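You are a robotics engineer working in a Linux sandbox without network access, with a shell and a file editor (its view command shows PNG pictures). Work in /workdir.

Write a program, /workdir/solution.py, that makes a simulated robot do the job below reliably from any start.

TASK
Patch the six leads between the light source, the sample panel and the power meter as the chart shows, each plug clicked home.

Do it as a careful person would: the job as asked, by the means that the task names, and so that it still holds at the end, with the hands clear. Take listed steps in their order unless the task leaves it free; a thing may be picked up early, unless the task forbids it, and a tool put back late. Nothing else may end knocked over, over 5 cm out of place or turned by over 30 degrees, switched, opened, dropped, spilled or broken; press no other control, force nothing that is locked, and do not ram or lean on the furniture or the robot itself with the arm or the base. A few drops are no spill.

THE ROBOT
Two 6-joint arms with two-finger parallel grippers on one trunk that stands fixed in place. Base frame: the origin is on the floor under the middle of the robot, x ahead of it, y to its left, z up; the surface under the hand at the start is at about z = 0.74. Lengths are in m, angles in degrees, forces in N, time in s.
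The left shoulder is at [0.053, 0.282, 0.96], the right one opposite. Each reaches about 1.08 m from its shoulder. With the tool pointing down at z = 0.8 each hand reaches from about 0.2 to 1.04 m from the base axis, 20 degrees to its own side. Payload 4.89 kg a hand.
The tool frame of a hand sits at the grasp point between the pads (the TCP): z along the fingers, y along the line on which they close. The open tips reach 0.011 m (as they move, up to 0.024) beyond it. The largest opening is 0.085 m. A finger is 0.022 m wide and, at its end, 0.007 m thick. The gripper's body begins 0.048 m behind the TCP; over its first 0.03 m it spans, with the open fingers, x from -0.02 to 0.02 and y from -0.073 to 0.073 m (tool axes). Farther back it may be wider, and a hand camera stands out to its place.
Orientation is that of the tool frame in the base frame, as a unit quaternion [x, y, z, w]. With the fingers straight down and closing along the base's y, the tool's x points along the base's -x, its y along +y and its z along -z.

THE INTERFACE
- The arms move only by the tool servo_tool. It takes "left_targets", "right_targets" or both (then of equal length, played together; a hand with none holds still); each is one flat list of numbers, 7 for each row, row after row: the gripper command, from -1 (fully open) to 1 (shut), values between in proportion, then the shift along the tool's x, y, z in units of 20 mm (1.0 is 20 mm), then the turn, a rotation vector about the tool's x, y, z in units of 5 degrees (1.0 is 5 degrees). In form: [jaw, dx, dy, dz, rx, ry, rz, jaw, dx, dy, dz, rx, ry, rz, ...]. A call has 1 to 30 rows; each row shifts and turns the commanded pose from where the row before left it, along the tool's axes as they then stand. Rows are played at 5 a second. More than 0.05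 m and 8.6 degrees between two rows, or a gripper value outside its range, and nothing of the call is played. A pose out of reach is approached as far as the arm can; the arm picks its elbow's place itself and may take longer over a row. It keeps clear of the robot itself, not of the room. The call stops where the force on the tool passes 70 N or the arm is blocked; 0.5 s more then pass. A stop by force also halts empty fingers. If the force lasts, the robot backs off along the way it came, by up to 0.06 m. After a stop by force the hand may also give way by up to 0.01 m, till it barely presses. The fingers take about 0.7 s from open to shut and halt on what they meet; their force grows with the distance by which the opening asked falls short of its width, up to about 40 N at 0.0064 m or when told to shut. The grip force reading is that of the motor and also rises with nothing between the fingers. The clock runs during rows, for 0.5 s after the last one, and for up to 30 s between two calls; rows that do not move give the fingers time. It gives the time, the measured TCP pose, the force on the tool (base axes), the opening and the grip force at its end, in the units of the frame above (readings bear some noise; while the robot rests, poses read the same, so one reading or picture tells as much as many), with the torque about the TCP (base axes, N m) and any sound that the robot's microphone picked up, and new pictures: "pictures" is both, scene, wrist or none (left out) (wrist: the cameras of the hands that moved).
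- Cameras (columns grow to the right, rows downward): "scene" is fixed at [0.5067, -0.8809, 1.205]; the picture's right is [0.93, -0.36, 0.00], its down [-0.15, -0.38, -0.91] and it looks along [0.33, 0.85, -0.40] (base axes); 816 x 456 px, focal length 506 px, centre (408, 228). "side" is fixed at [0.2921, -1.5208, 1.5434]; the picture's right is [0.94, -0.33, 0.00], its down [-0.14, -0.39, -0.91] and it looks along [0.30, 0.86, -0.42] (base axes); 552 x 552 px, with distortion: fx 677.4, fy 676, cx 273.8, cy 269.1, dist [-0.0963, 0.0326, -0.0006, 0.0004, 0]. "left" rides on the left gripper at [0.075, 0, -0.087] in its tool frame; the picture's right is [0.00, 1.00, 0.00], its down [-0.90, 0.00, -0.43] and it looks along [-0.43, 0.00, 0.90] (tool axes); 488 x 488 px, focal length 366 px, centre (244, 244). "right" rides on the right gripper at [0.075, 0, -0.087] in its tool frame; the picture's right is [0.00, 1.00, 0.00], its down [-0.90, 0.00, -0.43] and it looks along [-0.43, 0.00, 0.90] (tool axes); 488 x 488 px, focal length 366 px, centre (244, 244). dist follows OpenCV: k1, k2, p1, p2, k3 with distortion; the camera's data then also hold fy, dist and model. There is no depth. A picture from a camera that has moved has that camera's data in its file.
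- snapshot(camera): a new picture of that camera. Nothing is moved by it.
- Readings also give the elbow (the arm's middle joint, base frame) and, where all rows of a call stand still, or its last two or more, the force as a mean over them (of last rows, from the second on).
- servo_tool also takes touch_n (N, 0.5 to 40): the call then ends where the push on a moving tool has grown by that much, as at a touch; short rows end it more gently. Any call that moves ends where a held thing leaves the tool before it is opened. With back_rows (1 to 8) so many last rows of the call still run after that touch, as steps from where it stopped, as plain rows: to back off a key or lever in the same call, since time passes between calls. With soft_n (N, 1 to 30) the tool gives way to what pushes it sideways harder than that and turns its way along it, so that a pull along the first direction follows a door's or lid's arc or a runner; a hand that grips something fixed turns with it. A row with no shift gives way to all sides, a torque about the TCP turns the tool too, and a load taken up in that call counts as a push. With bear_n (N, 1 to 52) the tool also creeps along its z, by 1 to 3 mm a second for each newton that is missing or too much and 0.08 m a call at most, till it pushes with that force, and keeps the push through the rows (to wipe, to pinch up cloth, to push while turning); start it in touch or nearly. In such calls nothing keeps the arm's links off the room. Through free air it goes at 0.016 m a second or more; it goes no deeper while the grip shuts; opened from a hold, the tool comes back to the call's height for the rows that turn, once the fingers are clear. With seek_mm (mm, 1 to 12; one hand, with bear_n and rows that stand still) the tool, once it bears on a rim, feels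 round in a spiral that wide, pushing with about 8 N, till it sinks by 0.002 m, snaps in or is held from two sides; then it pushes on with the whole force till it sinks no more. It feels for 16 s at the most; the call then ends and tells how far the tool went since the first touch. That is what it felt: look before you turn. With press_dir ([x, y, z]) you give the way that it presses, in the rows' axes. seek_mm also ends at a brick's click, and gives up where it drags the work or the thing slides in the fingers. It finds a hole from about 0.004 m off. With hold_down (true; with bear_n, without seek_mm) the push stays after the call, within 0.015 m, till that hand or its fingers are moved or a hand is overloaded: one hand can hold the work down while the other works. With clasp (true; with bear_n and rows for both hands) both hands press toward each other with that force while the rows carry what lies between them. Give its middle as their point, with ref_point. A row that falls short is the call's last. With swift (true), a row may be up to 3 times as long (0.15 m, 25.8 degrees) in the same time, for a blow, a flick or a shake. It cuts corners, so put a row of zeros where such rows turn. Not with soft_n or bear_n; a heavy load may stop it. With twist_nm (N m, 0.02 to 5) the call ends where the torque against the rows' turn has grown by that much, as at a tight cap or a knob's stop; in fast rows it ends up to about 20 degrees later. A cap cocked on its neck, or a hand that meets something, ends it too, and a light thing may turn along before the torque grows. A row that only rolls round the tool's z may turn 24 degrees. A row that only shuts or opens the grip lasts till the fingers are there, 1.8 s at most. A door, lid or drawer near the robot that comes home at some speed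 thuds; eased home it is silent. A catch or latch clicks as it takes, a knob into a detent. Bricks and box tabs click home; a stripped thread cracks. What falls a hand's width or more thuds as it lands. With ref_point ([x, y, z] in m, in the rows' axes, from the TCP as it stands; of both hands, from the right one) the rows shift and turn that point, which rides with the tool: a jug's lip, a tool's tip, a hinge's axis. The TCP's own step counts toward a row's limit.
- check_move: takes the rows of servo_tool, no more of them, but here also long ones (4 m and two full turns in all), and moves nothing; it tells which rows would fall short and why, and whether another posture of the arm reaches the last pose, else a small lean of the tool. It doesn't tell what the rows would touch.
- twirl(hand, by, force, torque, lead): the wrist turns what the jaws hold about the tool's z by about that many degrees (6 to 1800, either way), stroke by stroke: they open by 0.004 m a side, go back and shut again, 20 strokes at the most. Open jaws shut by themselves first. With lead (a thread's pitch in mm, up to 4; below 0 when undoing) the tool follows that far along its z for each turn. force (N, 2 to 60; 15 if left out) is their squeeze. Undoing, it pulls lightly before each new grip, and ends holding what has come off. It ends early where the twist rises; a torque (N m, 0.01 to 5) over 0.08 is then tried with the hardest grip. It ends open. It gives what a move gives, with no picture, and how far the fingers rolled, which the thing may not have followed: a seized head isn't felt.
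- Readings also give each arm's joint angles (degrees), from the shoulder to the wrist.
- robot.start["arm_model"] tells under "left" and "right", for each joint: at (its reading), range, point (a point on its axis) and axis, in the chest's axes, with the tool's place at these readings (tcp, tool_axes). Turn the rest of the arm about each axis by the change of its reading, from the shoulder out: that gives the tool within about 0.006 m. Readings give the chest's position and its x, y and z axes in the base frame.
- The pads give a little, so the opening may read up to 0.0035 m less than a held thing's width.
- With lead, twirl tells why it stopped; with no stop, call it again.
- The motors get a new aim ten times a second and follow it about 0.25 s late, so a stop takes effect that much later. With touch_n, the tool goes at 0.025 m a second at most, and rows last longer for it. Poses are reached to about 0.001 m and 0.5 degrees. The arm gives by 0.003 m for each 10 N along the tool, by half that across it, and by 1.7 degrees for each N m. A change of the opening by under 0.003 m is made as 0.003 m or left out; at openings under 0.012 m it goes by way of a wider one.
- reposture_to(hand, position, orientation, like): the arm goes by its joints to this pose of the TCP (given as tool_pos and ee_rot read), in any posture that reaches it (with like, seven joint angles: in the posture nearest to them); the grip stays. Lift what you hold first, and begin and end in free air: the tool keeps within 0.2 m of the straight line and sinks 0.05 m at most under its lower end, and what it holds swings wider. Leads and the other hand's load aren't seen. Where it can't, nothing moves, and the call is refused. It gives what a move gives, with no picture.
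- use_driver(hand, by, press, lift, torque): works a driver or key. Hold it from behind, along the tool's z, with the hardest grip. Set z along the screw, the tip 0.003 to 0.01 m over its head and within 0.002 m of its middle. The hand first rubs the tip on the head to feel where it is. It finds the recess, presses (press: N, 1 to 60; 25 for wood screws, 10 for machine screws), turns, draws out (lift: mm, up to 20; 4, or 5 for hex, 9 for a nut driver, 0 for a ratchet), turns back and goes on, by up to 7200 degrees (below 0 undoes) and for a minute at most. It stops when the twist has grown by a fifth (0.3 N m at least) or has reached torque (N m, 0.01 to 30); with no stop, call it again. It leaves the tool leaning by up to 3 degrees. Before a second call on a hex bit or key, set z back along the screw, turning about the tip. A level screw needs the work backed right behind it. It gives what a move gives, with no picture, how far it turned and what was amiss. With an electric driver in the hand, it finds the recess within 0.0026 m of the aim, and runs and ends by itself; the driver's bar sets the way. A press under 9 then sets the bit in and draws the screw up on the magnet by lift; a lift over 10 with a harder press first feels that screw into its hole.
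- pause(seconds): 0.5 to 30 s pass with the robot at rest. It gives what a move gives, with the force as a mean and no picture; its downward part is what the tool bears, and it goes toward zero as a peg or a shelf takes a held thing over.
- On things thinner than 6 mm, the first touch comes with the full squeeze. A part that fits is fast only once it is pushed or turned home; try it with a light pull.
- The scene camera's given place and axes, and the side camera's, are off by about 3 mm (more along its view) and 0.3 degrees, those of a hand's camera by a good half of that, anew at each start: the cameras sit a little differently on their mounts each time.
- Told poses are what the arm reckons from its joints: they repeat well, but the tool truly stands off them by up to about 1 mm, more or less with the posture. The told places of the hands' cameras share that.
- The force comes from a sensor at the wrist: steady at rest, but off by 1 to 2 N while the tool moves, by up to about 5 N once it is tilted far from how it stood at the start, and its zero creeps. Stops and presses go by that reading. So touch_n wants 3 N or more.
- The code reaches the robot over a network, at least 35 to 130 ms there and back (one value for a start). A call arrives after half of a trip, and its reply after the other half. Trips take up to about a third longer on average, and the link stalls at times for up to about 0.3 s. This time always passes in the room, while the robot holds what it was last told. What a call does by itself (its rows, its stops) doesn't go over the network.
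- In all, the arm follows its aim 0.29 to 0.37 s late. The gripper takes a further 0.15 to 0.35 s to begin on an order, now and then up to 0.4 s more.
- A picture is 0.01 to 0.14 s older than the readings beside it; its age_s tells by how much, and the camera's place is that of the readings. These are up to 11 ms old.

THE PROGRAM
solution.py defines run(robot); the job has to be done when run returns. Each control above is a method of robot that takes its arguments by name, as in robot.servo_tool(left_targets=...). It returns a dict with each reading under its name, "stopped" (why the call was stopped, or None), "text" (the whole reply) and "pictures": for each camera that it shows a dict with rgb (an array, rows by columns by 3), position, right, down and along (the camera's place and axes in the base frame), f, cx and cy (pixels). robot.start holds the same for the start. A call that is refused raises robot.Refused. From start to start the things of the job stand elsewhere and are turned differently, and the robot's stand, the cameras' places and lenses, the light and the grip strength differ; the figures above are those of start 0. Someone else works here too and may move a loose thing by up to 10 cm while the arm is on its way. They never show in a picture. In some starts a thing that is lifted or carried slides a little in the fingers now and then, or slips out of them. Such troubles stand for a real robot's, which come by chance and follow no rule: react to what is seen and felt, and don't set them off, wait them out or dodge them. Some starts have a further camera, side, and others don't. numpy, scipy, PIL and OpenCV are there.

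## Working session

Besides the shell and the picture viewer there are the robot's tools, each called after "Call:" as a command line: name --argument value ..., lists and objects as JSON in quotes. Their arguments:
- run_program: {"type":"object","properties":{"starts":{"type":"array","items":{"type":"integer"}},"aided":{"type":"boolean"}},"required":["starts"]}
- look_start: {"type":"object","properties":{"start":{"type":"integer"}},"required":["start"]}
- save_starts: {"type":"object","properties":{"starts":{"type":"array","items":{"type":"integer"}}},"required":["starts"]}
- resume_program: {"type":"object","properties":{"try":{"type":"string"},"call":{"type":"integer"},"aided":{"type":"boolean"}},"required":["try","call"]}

Start 0 reads:
t: 0.0
left_tool_pos: [0.5671, 0.2597, 1.0266]
left_ee_rot: [0.0, 1.0, 0.0, 0.001]
left_ft_force: [0.0, 0.0, 0.0]
left_wrist_torque: [0.0, 0.0, 0.0]
left_finger_gap: 0.0851
left_finger_force: 0.1
left_joint angles: [2.9, 5.3, 0.0, 101.7, 107.1, 90.0, 3.0]
left_elbow: [0.099, 0.4109, 1.3831]
right_tool_pos: [0.7058, -0.3653, 1.035]
right_ee_rot: [0.001, 1.0, -0.001, 0.0]
right_ft_force: [0.0, 0.0, 0.0]
right_wrist_torque: [0.0, 0.0, 0.0]
right_finger_gap: 0.0851
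right_finger_force: 0.1
right_joint angles: [-7.0, 20.8, 0.0, 81.1, 101.9, 90.1, -6.9]
right_elbow: [0.21, -0.4319, 1.357]
chest position: [-0.0001, -0.0001, 0.96]
chest axes: [[1.0, -0.0004, 0.0], [0.0004, 1.0, 0.0], [0.0, 0.0, 1.0]]
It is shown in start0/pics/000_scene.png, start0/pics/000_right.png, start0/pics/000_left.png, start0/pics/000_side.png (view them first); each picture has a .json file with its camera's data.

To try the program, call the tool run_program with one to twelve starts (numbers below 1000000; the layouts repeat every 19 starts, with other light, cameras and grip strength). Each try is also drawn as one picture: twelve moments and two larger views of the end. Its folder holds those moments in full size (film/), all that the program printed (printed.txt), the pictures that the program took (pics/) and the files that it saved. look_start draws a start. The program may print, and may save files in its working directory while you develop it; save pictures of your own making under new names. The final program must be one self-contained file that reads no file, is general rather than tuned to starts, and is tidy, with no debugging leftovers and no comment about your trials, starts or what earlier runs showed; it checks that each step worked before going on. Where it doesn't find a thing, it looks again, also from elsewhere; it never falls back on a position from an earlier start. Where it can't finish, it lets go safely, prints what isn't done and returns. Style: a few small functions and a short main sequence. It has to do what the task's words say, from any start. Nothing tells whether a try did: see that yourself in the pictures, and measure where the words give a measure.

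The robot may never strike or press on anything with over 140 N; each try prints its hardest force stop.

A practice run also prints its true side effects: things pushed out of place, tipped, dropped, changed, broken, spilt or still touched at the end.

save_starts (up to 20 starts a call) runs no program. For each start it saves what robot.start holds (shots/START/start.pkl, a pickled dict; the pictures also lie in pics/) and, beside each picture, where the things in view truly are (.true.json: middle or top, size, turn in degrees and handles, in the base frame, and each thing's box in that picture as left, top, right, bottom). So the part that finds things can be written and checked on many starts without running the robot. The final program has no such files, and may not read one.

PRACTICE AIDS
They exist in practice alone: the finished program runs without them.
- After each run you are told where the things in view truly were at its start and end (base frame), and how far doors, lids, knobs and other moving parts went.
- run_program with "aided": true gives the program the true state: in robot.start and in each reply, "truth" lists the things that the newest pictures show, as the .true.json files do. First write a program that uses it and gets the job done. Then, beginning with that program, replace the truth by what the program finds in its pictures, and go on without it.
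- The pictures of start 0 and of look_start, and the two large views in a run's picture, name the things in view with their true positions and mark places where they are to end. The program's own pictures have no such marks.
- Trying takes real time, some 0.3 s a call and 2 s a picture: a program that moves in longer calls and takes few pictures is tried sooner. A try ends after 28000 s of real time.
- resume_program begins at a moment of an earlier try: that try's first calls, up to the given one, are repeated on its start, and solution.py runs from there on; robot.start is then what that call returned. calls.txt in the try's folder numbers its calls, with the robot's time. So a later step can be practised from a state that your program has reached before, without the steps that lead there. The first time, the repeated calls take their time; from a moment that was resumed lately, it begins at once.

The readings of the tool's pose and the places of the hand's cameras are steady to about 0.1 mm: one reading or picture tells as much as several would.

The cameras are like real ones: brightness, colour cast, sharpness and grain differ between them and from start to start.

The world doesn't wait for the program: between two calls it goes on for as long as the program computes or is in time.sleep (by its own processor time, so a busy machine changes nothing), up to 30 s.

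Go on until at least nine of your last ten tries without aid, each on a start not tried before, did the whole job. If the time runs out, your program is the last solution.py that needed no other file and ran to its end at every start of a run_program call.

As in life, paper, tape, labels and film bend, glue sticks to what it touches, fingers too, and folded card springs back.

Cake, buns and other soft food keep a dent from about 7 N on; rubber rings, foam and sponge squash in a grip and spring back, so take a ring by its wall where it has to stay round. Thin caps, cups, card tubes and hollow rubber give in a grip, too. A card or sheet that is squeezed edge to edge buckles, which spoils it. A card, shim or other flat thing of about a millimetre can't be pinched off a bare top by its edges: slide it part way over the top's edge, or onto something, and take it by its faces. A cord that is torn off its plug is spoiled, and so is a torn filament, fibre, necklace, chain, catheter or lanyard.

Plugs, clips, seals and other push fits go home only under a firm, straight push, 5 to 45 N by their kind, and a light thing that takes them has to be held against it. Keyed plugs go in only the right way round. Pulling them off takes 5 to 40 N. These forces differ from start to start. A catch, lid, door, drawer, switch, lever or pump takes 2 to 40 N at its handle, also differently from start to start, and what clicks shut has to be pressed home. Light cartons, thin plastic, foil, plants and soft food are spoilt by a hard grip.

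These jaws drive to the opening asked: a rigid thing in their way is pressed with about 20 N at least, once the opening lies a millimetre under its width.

```bash
cd /workdir; ls -laR . | head -50; cat start0/pics/*.json; nproc; python3 -V; pip list 2>/dev/null
```

```text
.:
total 16
drwxr-xr-x  4 agent agent 4096 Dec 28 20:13 .
drwxr-xr-x 22 root  root  4096 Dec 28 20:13 ..
drwxr-xr-x  2 agent agent 4096 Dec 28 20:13 pics
drwxr-xr-x  3 agent agent 4096 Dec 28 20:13 start0

./pics:
total 8
drwxr-xr-x 2 agent agent 4096 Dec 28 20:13 .
drwxr-xr-x 4 agent agent 4096 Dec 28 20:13 ..

./start0:
total 12
drwxr-xr-x 3 agent agent 4096 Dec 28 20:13 .
drwxr-xr-x 4 agent agent 4096 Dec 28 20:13 ..
drwxr-xr-x 2 agent agent 4096 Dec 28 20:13 pics

./start0/pics:
total 1632
drwxr-xr-x 2 agent agent   4096 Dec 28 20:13 .
drwxr-xr-x 3 agent agent   4096 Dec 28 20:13 ..
-rw-r--r-- 1 agent agent    194 Jan  1  1970 000_left.json
-rw-r--r-- 1 agent agent 266076 Jan  1  1970 000_left.png
-rw-r--r-- 1 agent agent    194 Jan  1  1970 000_right.json
-rw-r--r-- 1 agent agent 322498 Jan  1  1970 000_right.png
-rw-r--r-- 1 agent agent    198 Jan  1  1970 000_scene.json
-rw-r--r-- 1 agent agent 594752 Jan  1  1970 000_scene.png
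-rw-r--r-- 1 agent agent    276 Jan  1  1970 000_side.json
-rw-r--r-- 1 agent agent 456774 Jan  1  1970 000_side.png
{"position": [0.4906, 0.261, 1.1135], "right": [0.0004, 1.0, 0.0002], "down": [0.9022, -0.0005, 0.4313], "along": [0.4313, 0.0001, -0.9022], "f": 366.2, "cx": 244.0, "cy": 244.0, "age_s": 0.115}{"position": [0.6301, -0.3664, 1.1224], "right": [0.0029, 1.0, -0.0017], "down": [0.9023, -0.002, 0.431], "along": [0.431, -0.0028, -0.9023], "f": 366.2, "cx": 244.0, "cy": 244.0, "age_s": 0.13}{"position": [0.5067, -0.8809, 1.205], "right": [0.9331, -0.3595, 0.0], "down": [-0.1454, -0.3774, -0.9146], "along": [0.3288, 0.8534, -0.4044], "f": 505.8, "cx": 408.0, "cy": 228.0, "age_s": 0.133}{"position": [0.2921, -1.5208, 1.5434], "right": [0.9442, -0.3294, 0.0], "down": [-0.1368, -0.392, -0.9097], "along": [0.2997, 0.859, -0.4152], "f": 677.4, "cx": 273.8, "cy": 269.1, "fy": 676.0, "dist": [-0.0963, 0.0326, -0.0006, 0.0004, 0], "model": "radial", "age_s": 0.131}2
Python 3.13.15
```

View /workdir/start0/pics/000_scene.png

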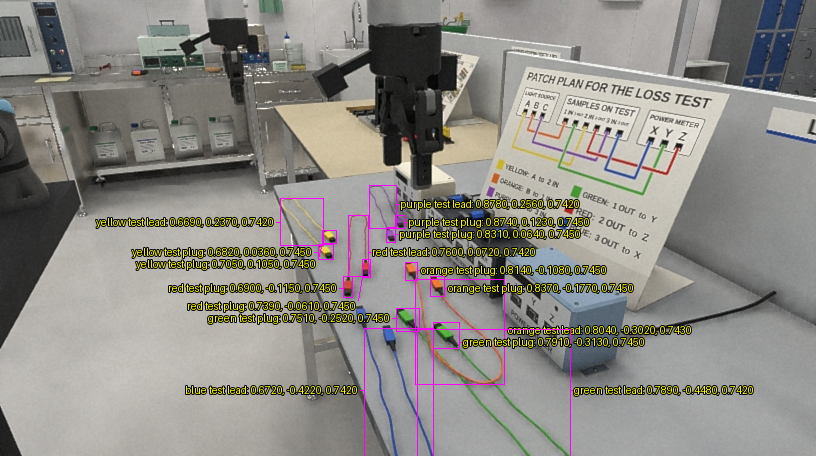

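View /workdir/start0/pics/000_right.png

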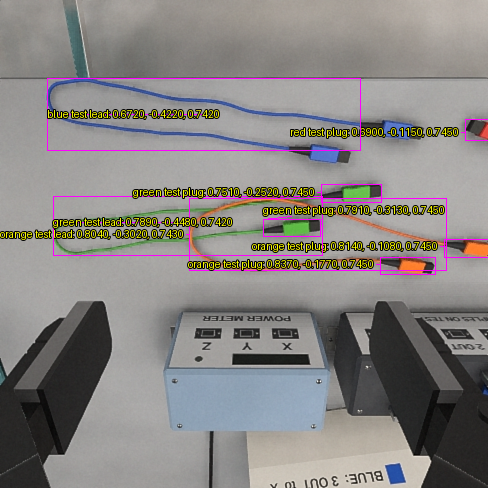

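View /workdir/start0/pics/000_left.png

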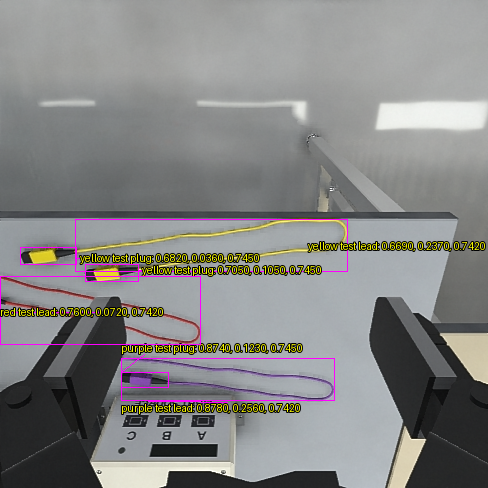

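View /workdir/start0/pics/000_side.png

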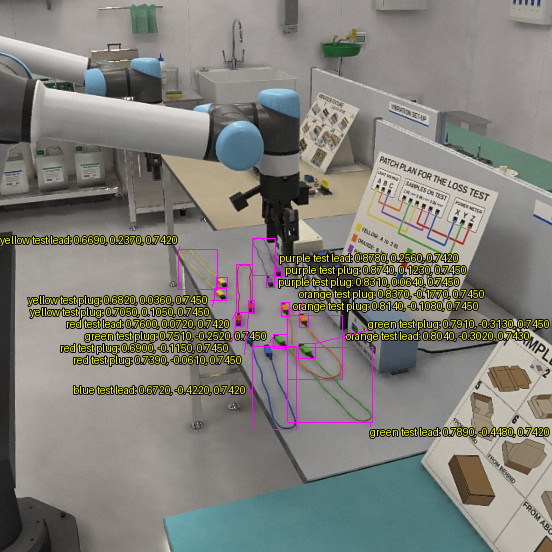

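Call:
save_starts --starts '[0,1,2,3,4,5,6,7,8,9,10,11,12,13,14,15,16,17,18]'

```text
shots/0: start.pkl, pics/000_scene.true.json, pics/000_right.true.json, pics/000_left.true.json, pics/000_side.true.json
shots/1: start.pkl, pics/000_scene.true.json, pics/000_right.true.json, pics/000_left.true.json, pics/000_side.true.json
shots/2: start.pkl, pics/000_scene.true.json, pics/000_right.true.json, pics/000_left.true.json, pics/000_side.true.json
shots/3: start.pkl, pics/000_scene.true.json, pics/000_right.true.json, pics/000_left.true.json, pics/000_side.true.json
shots/4: start.pkl, pics/000_scene.true.json, pics/000_right.true.json, pics/000_left.true.json, pics/000_side.true.json
shots/5: start.pkl, pics/000_scene.true.json, pics/000_right.true.json, pics/000_left.true.json, pics/000_side.true.json
shots/6: start.pkl, pics/000_scene.true.json, pics/000_right.true.json, pics/000_left.true.json, pics/000_side.true.json
shots/7: start.pkl, pics/000_scene.true.json, pics/000_right.true.json, pics/000_left.true.json, pics/000_side.true.json
shots/8: start.pkl, pics/000_scene.true.json, pics/000_right.true.json, pics/000_left.true.json, pics/000_side.true.json
shots/9: start.pkl, pics/000_scene.true.json, pics/000_right.true.json, pics/000_left.true.json, pics/000_side.true.json
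shots/10: start.pkl, pics/000_scene.true.json, pics/000_right.true.json, pics/000_left.true.json, pics/000_side.true.json
shots/11: start.pkl, pics/000_scene.true.json, pics/000_right.true.json, pics/000_left.true.json, pics/000_side.true.json
shots/12: start.pkl, pics/000_scene.true.json, pics/000_right.true.json, pics/000_left.true.json, pics/000_side.true.json
shots/13: start.pkl, pics/000_scene.true.json, pics/000_right.true.json, pics/000_left.true.json, pics/000_side.true.json
shots/14: start.pkl, pics/000_scene.true.json, pics/000_right.true.json, pics/000_left.true.json, pics/000_side.true.json
shots/15: start.pkl, pics/000_scene.true.json, pics/000_right.true.json, pics/000_left.true.json, pics/000_side.true.json
shots/16: start.pkl, pics/000_scene.true.json, pics/000_right.true.json, pics/000_left.true.json, pics/000_side.true.json
shots/17: start.pkl, pics/000_scene.true.json, pics/000_right.true.json, pics/000_left.true.json, pics/000_side.true.json
shots/18: start.pkl, pics/000_scene.true.json, pics/000_right.true.json, pics/000_left.true.json, pics/000_side.true.json
```

```bash
cd /workdir; ls -la shots/0 shots/0/pics shots/1/pics; cat shots/0/pics/000_scene.true.json; python3 -c "
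import pickle
d=pickle.load(open('shots/0/start.pkl','rb'))
for k,v in d.items():
    if k=='pictures':
        for c,p in v.items(): print(c,{a:(b if a!='rgb' else b.shape) for a,b in p.items()})
    else: print(k,v)
"; python3 -c "
import numpy, scipy, cv2, PIL; print(numpy.__version__, scipy.__version__, cv2.__version__, PIL.__version__)"; free -g
```

```text
shots/0:
total 3396
drwxr-xr-x  3 agent agent    4096 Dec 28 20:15 .
drwxr-xr-x 21 agent agent    4096 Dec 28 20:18 ..
drwxr-xr-x  2 agent agent    4096 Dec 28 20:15 pics
-rw-r--r--  1 agent agent 3464414 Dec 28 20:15 start.pkl

shots/0/pics:
total 1648
drwxr-xr-x 2 agent agent   4096 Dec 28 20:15 .
drwxr-xr-x 3 agent agent   4096 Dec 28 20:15 ..
-rw-r--r-- 1 agent agent    194 Jan  1  1970 000_left.json
-rw-r--r-- 1 agent agent 270491 Jan  1  1970 000_left.png
-rw-r--r-- 1 agent agent   2785 Jan  1  1970 000_left.true.json
-rw-r--r-- 1 agent agent    194 Jan  1  1970 000_right.json
-rw-r--r-- 1 agent agent 326908 Jan  1  1970 000_right.png
-rw-r--r-- 1 agent agent   2846 Jan  1  1970 000_right.true.json
-rw-r--r-- 1 agent agent    198 Jan  1  1970 000_scene.json
-rw-r--r-- 1 agent agent 590121 Jan  1  1970 000_scene.png
-rw-r--r-- 1 agent agent   3081 Jan  1  1970 000_scene.true.json
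-rw-r--r-- 1 agent agent    276 Jan  1  1970 000_side.json
-rw-r--r-- 1 agent agent 447611 Jan  1  1970 000_side.png
-rw-r--r-- 1 agent agent   3081 Jan  1  1970 000_side.true.json

shots/1/pics:
total 1708
drwxr-xr-x 2 agent agent   4096 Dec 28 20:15 .
drwxr-xr-x 3 agent agent   4096 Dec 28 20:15 ..
-rw-r--r-- 1 agent agent    192 Jan  1  1970 000_left.json
-rw-r--r-- 1 agent agent 305999 Jan  1  1970 000_left.png
-rw-r--r-- 1 agent agent   2901 Jan  1  1970 000_left.true.json
-rw-r--r-- 1 agent agent    195 Jan  1  1970 000_right.json
-rw-r--r-- 1 agent agent 286317 Jan  1  1970 000_right.png
-rw-r--r-- 1 agent agent   3079 Jan  1  1970 000_right.true.json
-rw-r--r-- 1 agent agent    196 Jan  1  1970 000_scene.json
-rw-r--r-- 1 agent agent 610267 Jan  1  1970 000_scene.png
-rw-r--r-- 1 agent agent   3083 Jan  1  1970 000_scene.true.json
-rw-r--r-- 1 agent agent    278 Jan  1  1970 000_side.json
-rw-r--r-- 1 agent agent 502307 Jan  1  1970 000_side.png
-rw-r--r-- 1 agent agent   3083 Jan  1  1970 000_side.true.json
{"time_s": 0.0, "things": [{"name": "yellow test lead", "centre": [0.669, 0.237, 0.742], "corners": [[0.678, 0.065, 0.745], [0.678, 0.065, 0.745], [0.668, 0.369, 0.742], [0.644, 0.367, 0.742]], "top_z": 0.745, "box": [280, 198, 323, 245]}, {"name": "yellow test plug", "centre": [0.682, 0.036, 0.745], "size": [0.014, 0.011, 0.062], "yaw": -172.0, "tilt": 90, "foot_top_z": [0.74, 0.751], "box": [318, 244, 333, 259]}, {"name": "yellow test plug", "centre": [0.705, 0.105, 0.745], "size": [0.014, 0.011, 0.062], "yaw": -172.0, "tilt": 90, "foot_top_z": [0.74, 0.751], "box": [322, 230, 336, 243]}, {"name": "orange test lead", "centre": [0.804, -0.302, 0.743], "corners": [[0.784, -0.419, 0.744], [0.825, -0.416, 0.744], [0.81, -0.137, 0.745], [0.81, -0.137, 0.745]], "top_z":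 0.747, "box": [415, 279, 504, 384]}, {"name": "orange test plug", "centre": [0.814, -0.108, 0.745], "size": [0.014, 0.011, 0.062], "yaw": -8.0, "tilt": 90, "foot_top_z": [0.74, 0.751], "box": [405, 262, 417, 280]}, {"name": "orange test plug", "centre": [0.837, -0.177, 0.745], "size": [0.014, 0.011, 0.062], "yaw": -8.0, "tilt": 90, "foot_top_z": [0.74, 0.751], "box": [430, 276, 444, 296]}, {"name": "purple test lead", "centre": [0.878, 0.256, 0.742], "corners": [[0.836, 0.093, 0.745], [0.913, 0.377, 0.742], [0.889, 0.381, 0.742], [0.836, 0.093, 0.745]], "top_z": 0.745, "box": [369, 185, 396, 228]}, {"name": "purple test plug", "centre": [0.831, 0.064, 0.745], "size": [0.014, 0.011, 0.062], "yaw": 170.0, "tilt": 90, "foot_top_z": [0.74, 0.751], "box": [386, 227, 395, 242]}, {"name": "purple test plug", "centre": [0.874, 0.123, 0.745], "size": [0.014, 0.011, 0.062], "yaw": 170.0, "tilt": 90, "foot_top_z": [0.74, 0.751], "box": [395, 215, 404, 228]}, {"name": "green test lead", "centre": [0.789, -0.448, 0.742], "corners": [[0.793, -0.577, 0.742], [0.82, -0.574, 0.742], [0.754, -0.281, 0.745], [0.754, -0.281, 0.745]], "top_z": 0.745, "box": [417, 329, 570, 456]}, {"name": "green test plug", "centre": [0.751, -0.252, 0.745], "size": [0.014, 0.011, 0.062], "yaw": 7.0, "tilt": 90, "foot_top_z": [0.74, 0.751], "box": [396, 308, 419, 331]}, {"name": "green test plug", "centre": [0.791, -0.313, 0.745], "size": [0.014, 0.011, 0.062], "yaw": 7.0, "tilt": 90, "foot_top_z": [0.74, 0.751], "box": [433, 322, 459, 348]}, {"name": "red test lead", "centre": [0.76, 0.072, 0.742], "corners": [[0.698, -0.087, 0.745], [0.811, 0.191, 0.742], [0.788, 0.2, 0.742], [0.698, -0.087, 0.745]], "top_z": 0.745, "box": [348, 215, 368, 276]}, {"name": "red test plug", "centre": [0.69, -0.115, 0.745], "size":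 [0.014, 0.011, 0.062], "yaw": 164.0, "tilt": 90, "foot_top_z": [0.74, 0.751], "box": [343, 276, 352, 297]}, {"name": "red test plug", "centre": [0.739, -0.061, 0.745], "size": [0.014, 0.011, 0.062], "yaw": 164.0, "tilt": 90, "foot_top_z": [0.74, 0.751], "box": [362, 259, 370, 277]}, {"name": "blue test lead", "centre": [0.672, -0.422, 0.742], "corners": [[0.669, -0.552, 0.742], [0.681, -0.25, 0.745], [0.681, -0.25, 0.745], [0.646, -0.548, 0.742]], "top_z": 0.745, "box": [364, 328, 433, 456]}]}stopped None
text t: 0.0
left_tool_pos: [0.5671, 0.2597, 1.0266]
left_ee_rot: [0.0, 1.0, 0.0, 0.001]
left_ft_force: [0.0, 0.0, 0.0]
left_wrist_torque: [0.0, 0.0, 0.0]
left_finger_gap: 0.0851
left_finger_force: 0.1
left_joint angles: [2.9, 5.3, 0.0, 101.7, 107.1, 90.0, 3.0]
left_elbow: [0.099, 0.4109, 1.3831]
right_tool_pos: [0.7058, -0.3653, 1.035]
right_ee_rot: [0.001, 1.0, -0.001, 0.0]
right_ft_force: [0.0, 0.0, 0.0]
right_wrist_torque: [0.0, 0.0, 0.0]
right_finger_gap: 0.0851
right_finger_force: 0.1
right_joint angles: [-7.0, 20.8, 0.0, 81.1, 101.9, 90.1, -6.9]
right_elbow: [0.21, -0.4319, 1.357]
chest position: [-0.0001, -0.0001, 0.96]
chest axes: [[1.0, -0.0004, 0.0], [0.0004, 1.0, 0.0], [0.0, 0.0, 1.0]]
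t 0.0
left_tool_pos [0.5671, 0.2597, 1.0266]
left_ee_rot [0.0, 1.0, 0.0, 0.001]
left_ft_force [0.0, 0.0, 0.0]
left_wrist_torque [0.0, 0.0, 0.0]
left_finger_gap 0.0851
left_finger_force 0.1
left_joint angles [2.9, 5.3, 0.0, 101.7, 107.1, 90.0, 3.0]
left_elbow [0.099, 0.4109, 1.3831]
right_tool_pos [0.7058, -0.3653, 1.035]
right_ee_rot [0.001, 1.0, -0.001, 0.0]
right_ft_force [0.0, 0.0, 0.0]
right_wrist_torque [0.0, 0.0, 0.0]
right_finger_gap 0.0851
right_finger_force 0.1
right_joint angles [-7.0, 20.8, 0.0, 81.1, 101.9, 90.1, -6.9]
right_elbow [0.21, -0.4319, 1.357]
chest position [-0.0001, -0.0001, 0.96]
chest axes [[1.0, -0.0004, 0.0], [0.0004, 1.0, 0.0], [0.0, 0.0, 1.0]]
scene {'position': array([ 0.5067, -0.8809,  1.205 ]), 'right': array([ 0.9331, -0.3595,  0.    ]), 'down': array([-0.1454, -0.3774, -0.9146]), 'along': array([ 0.3288,  0.8534, -0.4044]), 'f': 505.8, 'cx': 408.0, 'cy': 228.0, 'age_s': 0.133, 'rgb': (456, 816, 3)}
right {'position': array([ 0.6301, -0.3664,  1.1224]), 'right': array([ 0.0029,  1.    , -0.0017]), 'down': array([ 0.9023, -0.002 ,  0.431 ]), 'along': array([ 0.431 , -0.0028, -0.9023]), 'f': 366.2, 'cx': 244.0, 'cy': 244.0, 'age_s': 0.13, 'rgb': (488, 488, 3)}
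left {'position': array([0.4906, 0.261 , 1.1135]), 'right': array([4.e-04, 1.e+00, 2.e-04]), 'down': array([ 9.022e-01, -5.000e-04,  4.313e-01]), 'along': array([ 4.313e-01,  1.000e-04, -9.022e-01]), 'f': 366.2, 'cx': 244.0, 'cy': 244.0, 'age_s': 0.115, 'rgb': (488, 488, 3)}
side {'position': array([ 0.2921, -1.5208,  1.5434]), 'right': array([ 0.9442, -0.3294,  0.    ]), 'down': array([-0.1368, -0.392 , -0.9097]), 'along': array([ 0.2997,  0.859 , -0.4152]), 'f': 677.4, 'cx': 273.8, 'cy': 269.1, 'fy': 676.0, 'dist': array([-0.0963,  0.0326, -0.0006,  0.0004,  0.    ]), 'model': 'radial', 'age_s': 0.131, 'rgb': (552, 552, 3)}
arm_model {'left': {'at': [2.9, 5.3, 0.0, 101.71, 107.06, 89.98, 2.95], 'range': [[-170.0, 170.0], [-95.0, 112.0], [0.0, 0.0], [2.0, 164.0], [-66.0, 273.0], [-170.0, 170.0], [-175.0, 175.0]], 'point': [[0.06, 0.42, 0.0], [0.053, 0.2822, 0.0], [0.053, 0.2822, 0.0], [0.0988, 0.411, 0.4232], [0.4732, 0.392, 0.3086], [0.4668, 0.2652, 0.3086], [0.5667, 0.2601, 0.2086]], 'axis': [[0.0, 0.0, -1.0], [0.0506, 0.9987, 0.0], [0.0, 0.0, 0.0], [0.0506, 0.9987, 0.0], [-0.0506, -0.9987, 0.0], [0.9987, -0.0506, 0.0009], [-0.0009, 0.0004, 1.0]], 'slides': [False, False, False, False, False, False, False], 'tcp': [0.5669, 0.26, 0.0666], 'tool_axes': [[-1.0, -0.0009, -0.0009], [-0.0009, 1.0, -0.0004], [0.0009, -0.0004, -1.0]]}, 'right': {'at': [-7.01, 20.78, 0.0, 81.06, 101.87, 90.13, -6.92], 'range': [[-170.0, 170.0], [-95.0, 112.0], [0.0, 0.0], [2.0, 164.0], [-66.0, 273.0], [-170.0, 170.0], [-175.0, 175.0]], 'point': [[0.06, -0.42, 0.0], [0.0769, -0.283, 0.0], [0.0769, -0.283, 0.0], [0.2105, -0.4315, 0.3974], [0.5913, -0.4783, 0.317], [0.6068, -0.3523, 0.317], [0.7061, -0.3647, 0.217]], 'axis': [[0.0, 0.0, 1.0], [0.1221, 0.9925, 0.0], [0.0, 0.0, 0.0], [0.1221, 0.9925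, 0.0], [-0.1221, -0.9925, 0.0], [-0.9925, 0.1221, -0.0006], [0.0004, -0.0023, -1.0]], 'slides': [False, False, False, False, False, False, False], 'tcp': [0.7061, -0.365, 0.075], 'tool_axes': [[-1.0, 0.0015, -0.0004], [0.0015, 1.0, -0.0023], [0.0004, -0.0023, -1.0]]}}
2.3.5 1.16.1 4.12.0 12.3.0
               total        used        free      shared  buff/cache   available
Mem:               3           0           3           0           0           3
Swap:              0           0           0
```

```bash
cd /workdir; mkdir -p dev; cat > dev/mont.py <<'E'
import pickle, numpy as np, cv2
from PIL import Image
ims=[]
for s in range(19):
    d=pickle.load(open(f'shots/{s}/start.pkl','rb'))
    P=d.get('pictures',d)
    print(s,list(k for k in P if k in('scene','side','left','right')), d['left_tool_pos'], d['right_tool_pos'], d['chest position'], P['scene']['position'], P['scene']['f'],P['left']['f'],P['right']['f'], P['left']['rgb'].shape, P['left'].get('dist'), P['scene']['rgb'].shape)
    im=cv2.resize(P['scene']['rgb'],(816,456)).copy(); cv2.putText(im,str(s),(10,30),0,1,(255,0,0),2); ims.append(im)
ims.append(ims[0]*0)
for k in range(0,20,4):
    Image.fromarray(np.vstack([np.hstack(ims[k:k+2]),np.hstack(ims[k+2:k+4])])).save(f'dev/m{k//4}.png')
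E
python3 dev/mont.py
```

```text
0 ['scene', 'right', 'left', 'side'] [0.5671, 0.2597, 1.0266] [0.7058, -0.3653, 1.035] [-0.0001, -0.0001, 0.96] [ 0.5067 -0.8809  1.205 ] 505.8 366.2 366.2 (488, 488, 3) None (456, 816, 3)
1 ['scene', 'right', 'left', 'side'] [0.5565, 0.2646, 1.0946] [0.5422, -0.1421, 1.1032] [0.0, 0.0, 0.9602] [ 0.6826 -0.8268  1.3682] 477.7 366.2 366.2 (488, 488, 3) None (456, 816, 3)
2 ['scene', 'right', 'left', 'side'] [0.6224, 0.1897, 1.0247] [0.5122, -0.2274, 1.1171] [-0.0001, -0.0001, 0.96] [ 0.5314 -0.7713  1.5411] 498.5 366.2 366.2 (488, 488, 3) None (456, 816, 3)
3 ['scene', 'right', 'left', 'side'] [0.5435, 0.1366, 1.0239] [0.5788, -0.3321, 1.0517] [0.0001, -0.0001, 0.96] [ 0.4377 -0.9245  1.3715] 530.5 366.2 366.2 (488, 488, 3) None (456, 816, 3)
4 ['scene', 'right', 'left', 'side'] [0.6906, 0.322, 1.0488] [0.5256, -0.1942, 1.0331] [0.0, 0.0001, 0.9601] [ 0.2862 -0.8066  1.0975] 529.4 366.2 366.2 (488, 488, 3) None (456, 816, 3)
5 ['scene', 'right', 'left', 'side'] [0.5224, 0.2812, 1.0788] [0.5378, -0.1573, 1.1262] [0.0001, 0.0, 0.96] [ 0.5992 -0.8369  1.2444] 482.5 366.2 366.2 (488, 488, 3) None (456, 816, 3)
6 ['scene', 'right', 'left', 'side'] [0.5228, 0.2021, 1.0657] [0.5108, -0.2323, 1.106] [0.0, 0.0, 0.9602] [ 0.4331 -1.0089  1.0985] 544.8 366.2 366.2 (488, 488, 3) None (456, 816, 3)
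7 ['scene', 'right', 'left', 'side'] [0.5513, 0.3072, 1.0305] [0.5324, -0.1745, 1.051] [-0.0, -0.0001, 0.9601] [ 0.1312 -0.6879  1.1242] 561.0 366.2 366.2 (488, 488, 3) None (456, 816, 3)
8 ['scene', 'right', 'left', 'side'] [0.597, 0.1979, 1.125] [0.6279, -0.3394, 1.1113] [-0.0, 0.0001, 0.9601] [ 0.4598 -0.9591  1.0724] 581.8 366.2 366.2 (488, 488, 3) None (456, 816, 3)
9 ['scene', 'right', 'left', 'side'] [0.5493, 0.1123, 1.1116] [0.5274, -0.2823, 1.1187] [0.0003, 0.0001, 0.96] [ 0.6516 -1.0494  1.1628] 506.4 366.2 366.2 (488, 488, 3) None (456, 816, 3)
10 ['scene', 'right', 'left', 'side'] [0.5184, 0.2133, 1.1125] [0.5828, -0.2274, 1.0758] [0.0, 0.0, 0.9601] [ 0.675  -0.9077  1.3812] 508.8 366.2 366.2 (488, 488, 3) None (456, 816, 3)
11 ['scene', 'right', 'left', 'side'] [0.5294, 0.1844, 1.0988] [0.683, -0.3903, 1.0582] [-0.0002, 0.0, 0.96] [ 0.5126 -0.8922  1.4149] 541.4 366.2 366.2 (488, 488, 3) None (456, 816, 3)
12 ['scene', 'right', 'left', 'side'] [0.5447, 0.1349, 1.0607] [0.5989, -0.3456, 1.0412] [0.0001, 0.0001, 0.9599] [ 0.2843 -0.8544  1.0994] 548.5 366.2 366.2 (488, 488, 3) None (456, 816, 3)
13 ['scene', 'right', 'left', 'side'] [0.6503, 0.2571, 1.0528] [0.5247, -0.1967, 1.0641] [0.0, -0.0, 0.9601] [ 0.5702 -0.7259  1.5234] 529.6 366.2 366.2 (488, 488, 3) None (456, 816, 3)
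14 ['scene', 'right', 'left', 'side'] [0.5681, 0.3109, 1.0751] [0.5459, -0.2448, 1.1194] [0.0, 0.0001, 0.9599] [ 0.4615 -0.834   1.2596] 484.2 366.2 366.2 (488, 488, 3) None (456, 816, 3)
15 ['scene', 'right', 'left', 'side'] [0.5142, 0.2248, 1.1288] [0.543, -0.1389, 1.0269] [0.0001, -0.0002, 0.9601] [ 0.1857 -0.6158  1.417 ] 497.8 366.2 366.2 (488, 488, 3) None (456, 816, 3)
16 ['scene', 'right', 'left', 'side'] [0.5722, 0.2523, 1.1305] [0.6218, -0.3449, 1.0612] [-0.0, -0.0001, 0.9601] [ 0.6624 -0.7701  1.5204] 510.0 366.2 366.2 (488, 488, 3) None (456, 816, 3)
17 ['scene', 'right', 'left', 'side'] [0.5471, 0.1226, 1.0249] [0.5649, -0.2993, 1.1146] [0.0001, 0.0003, 0.9599] [ 0.6415 -1.0344  1.2142] 527.6 366.2 366.2 (488, 488, 3) None (456, 816, 3)
18 ['scene', 'right', 'left', 'side'] [0.5236, 0.2018, 1.1134] [0.6545, -0.3318, 1.0421] [0.0001, -0.0001, 0.9601] [ 0.4131 -0.8768  1.1131] 551.1 366.2 366.2 (488, 488, 3) None (456, 816, 3)
```

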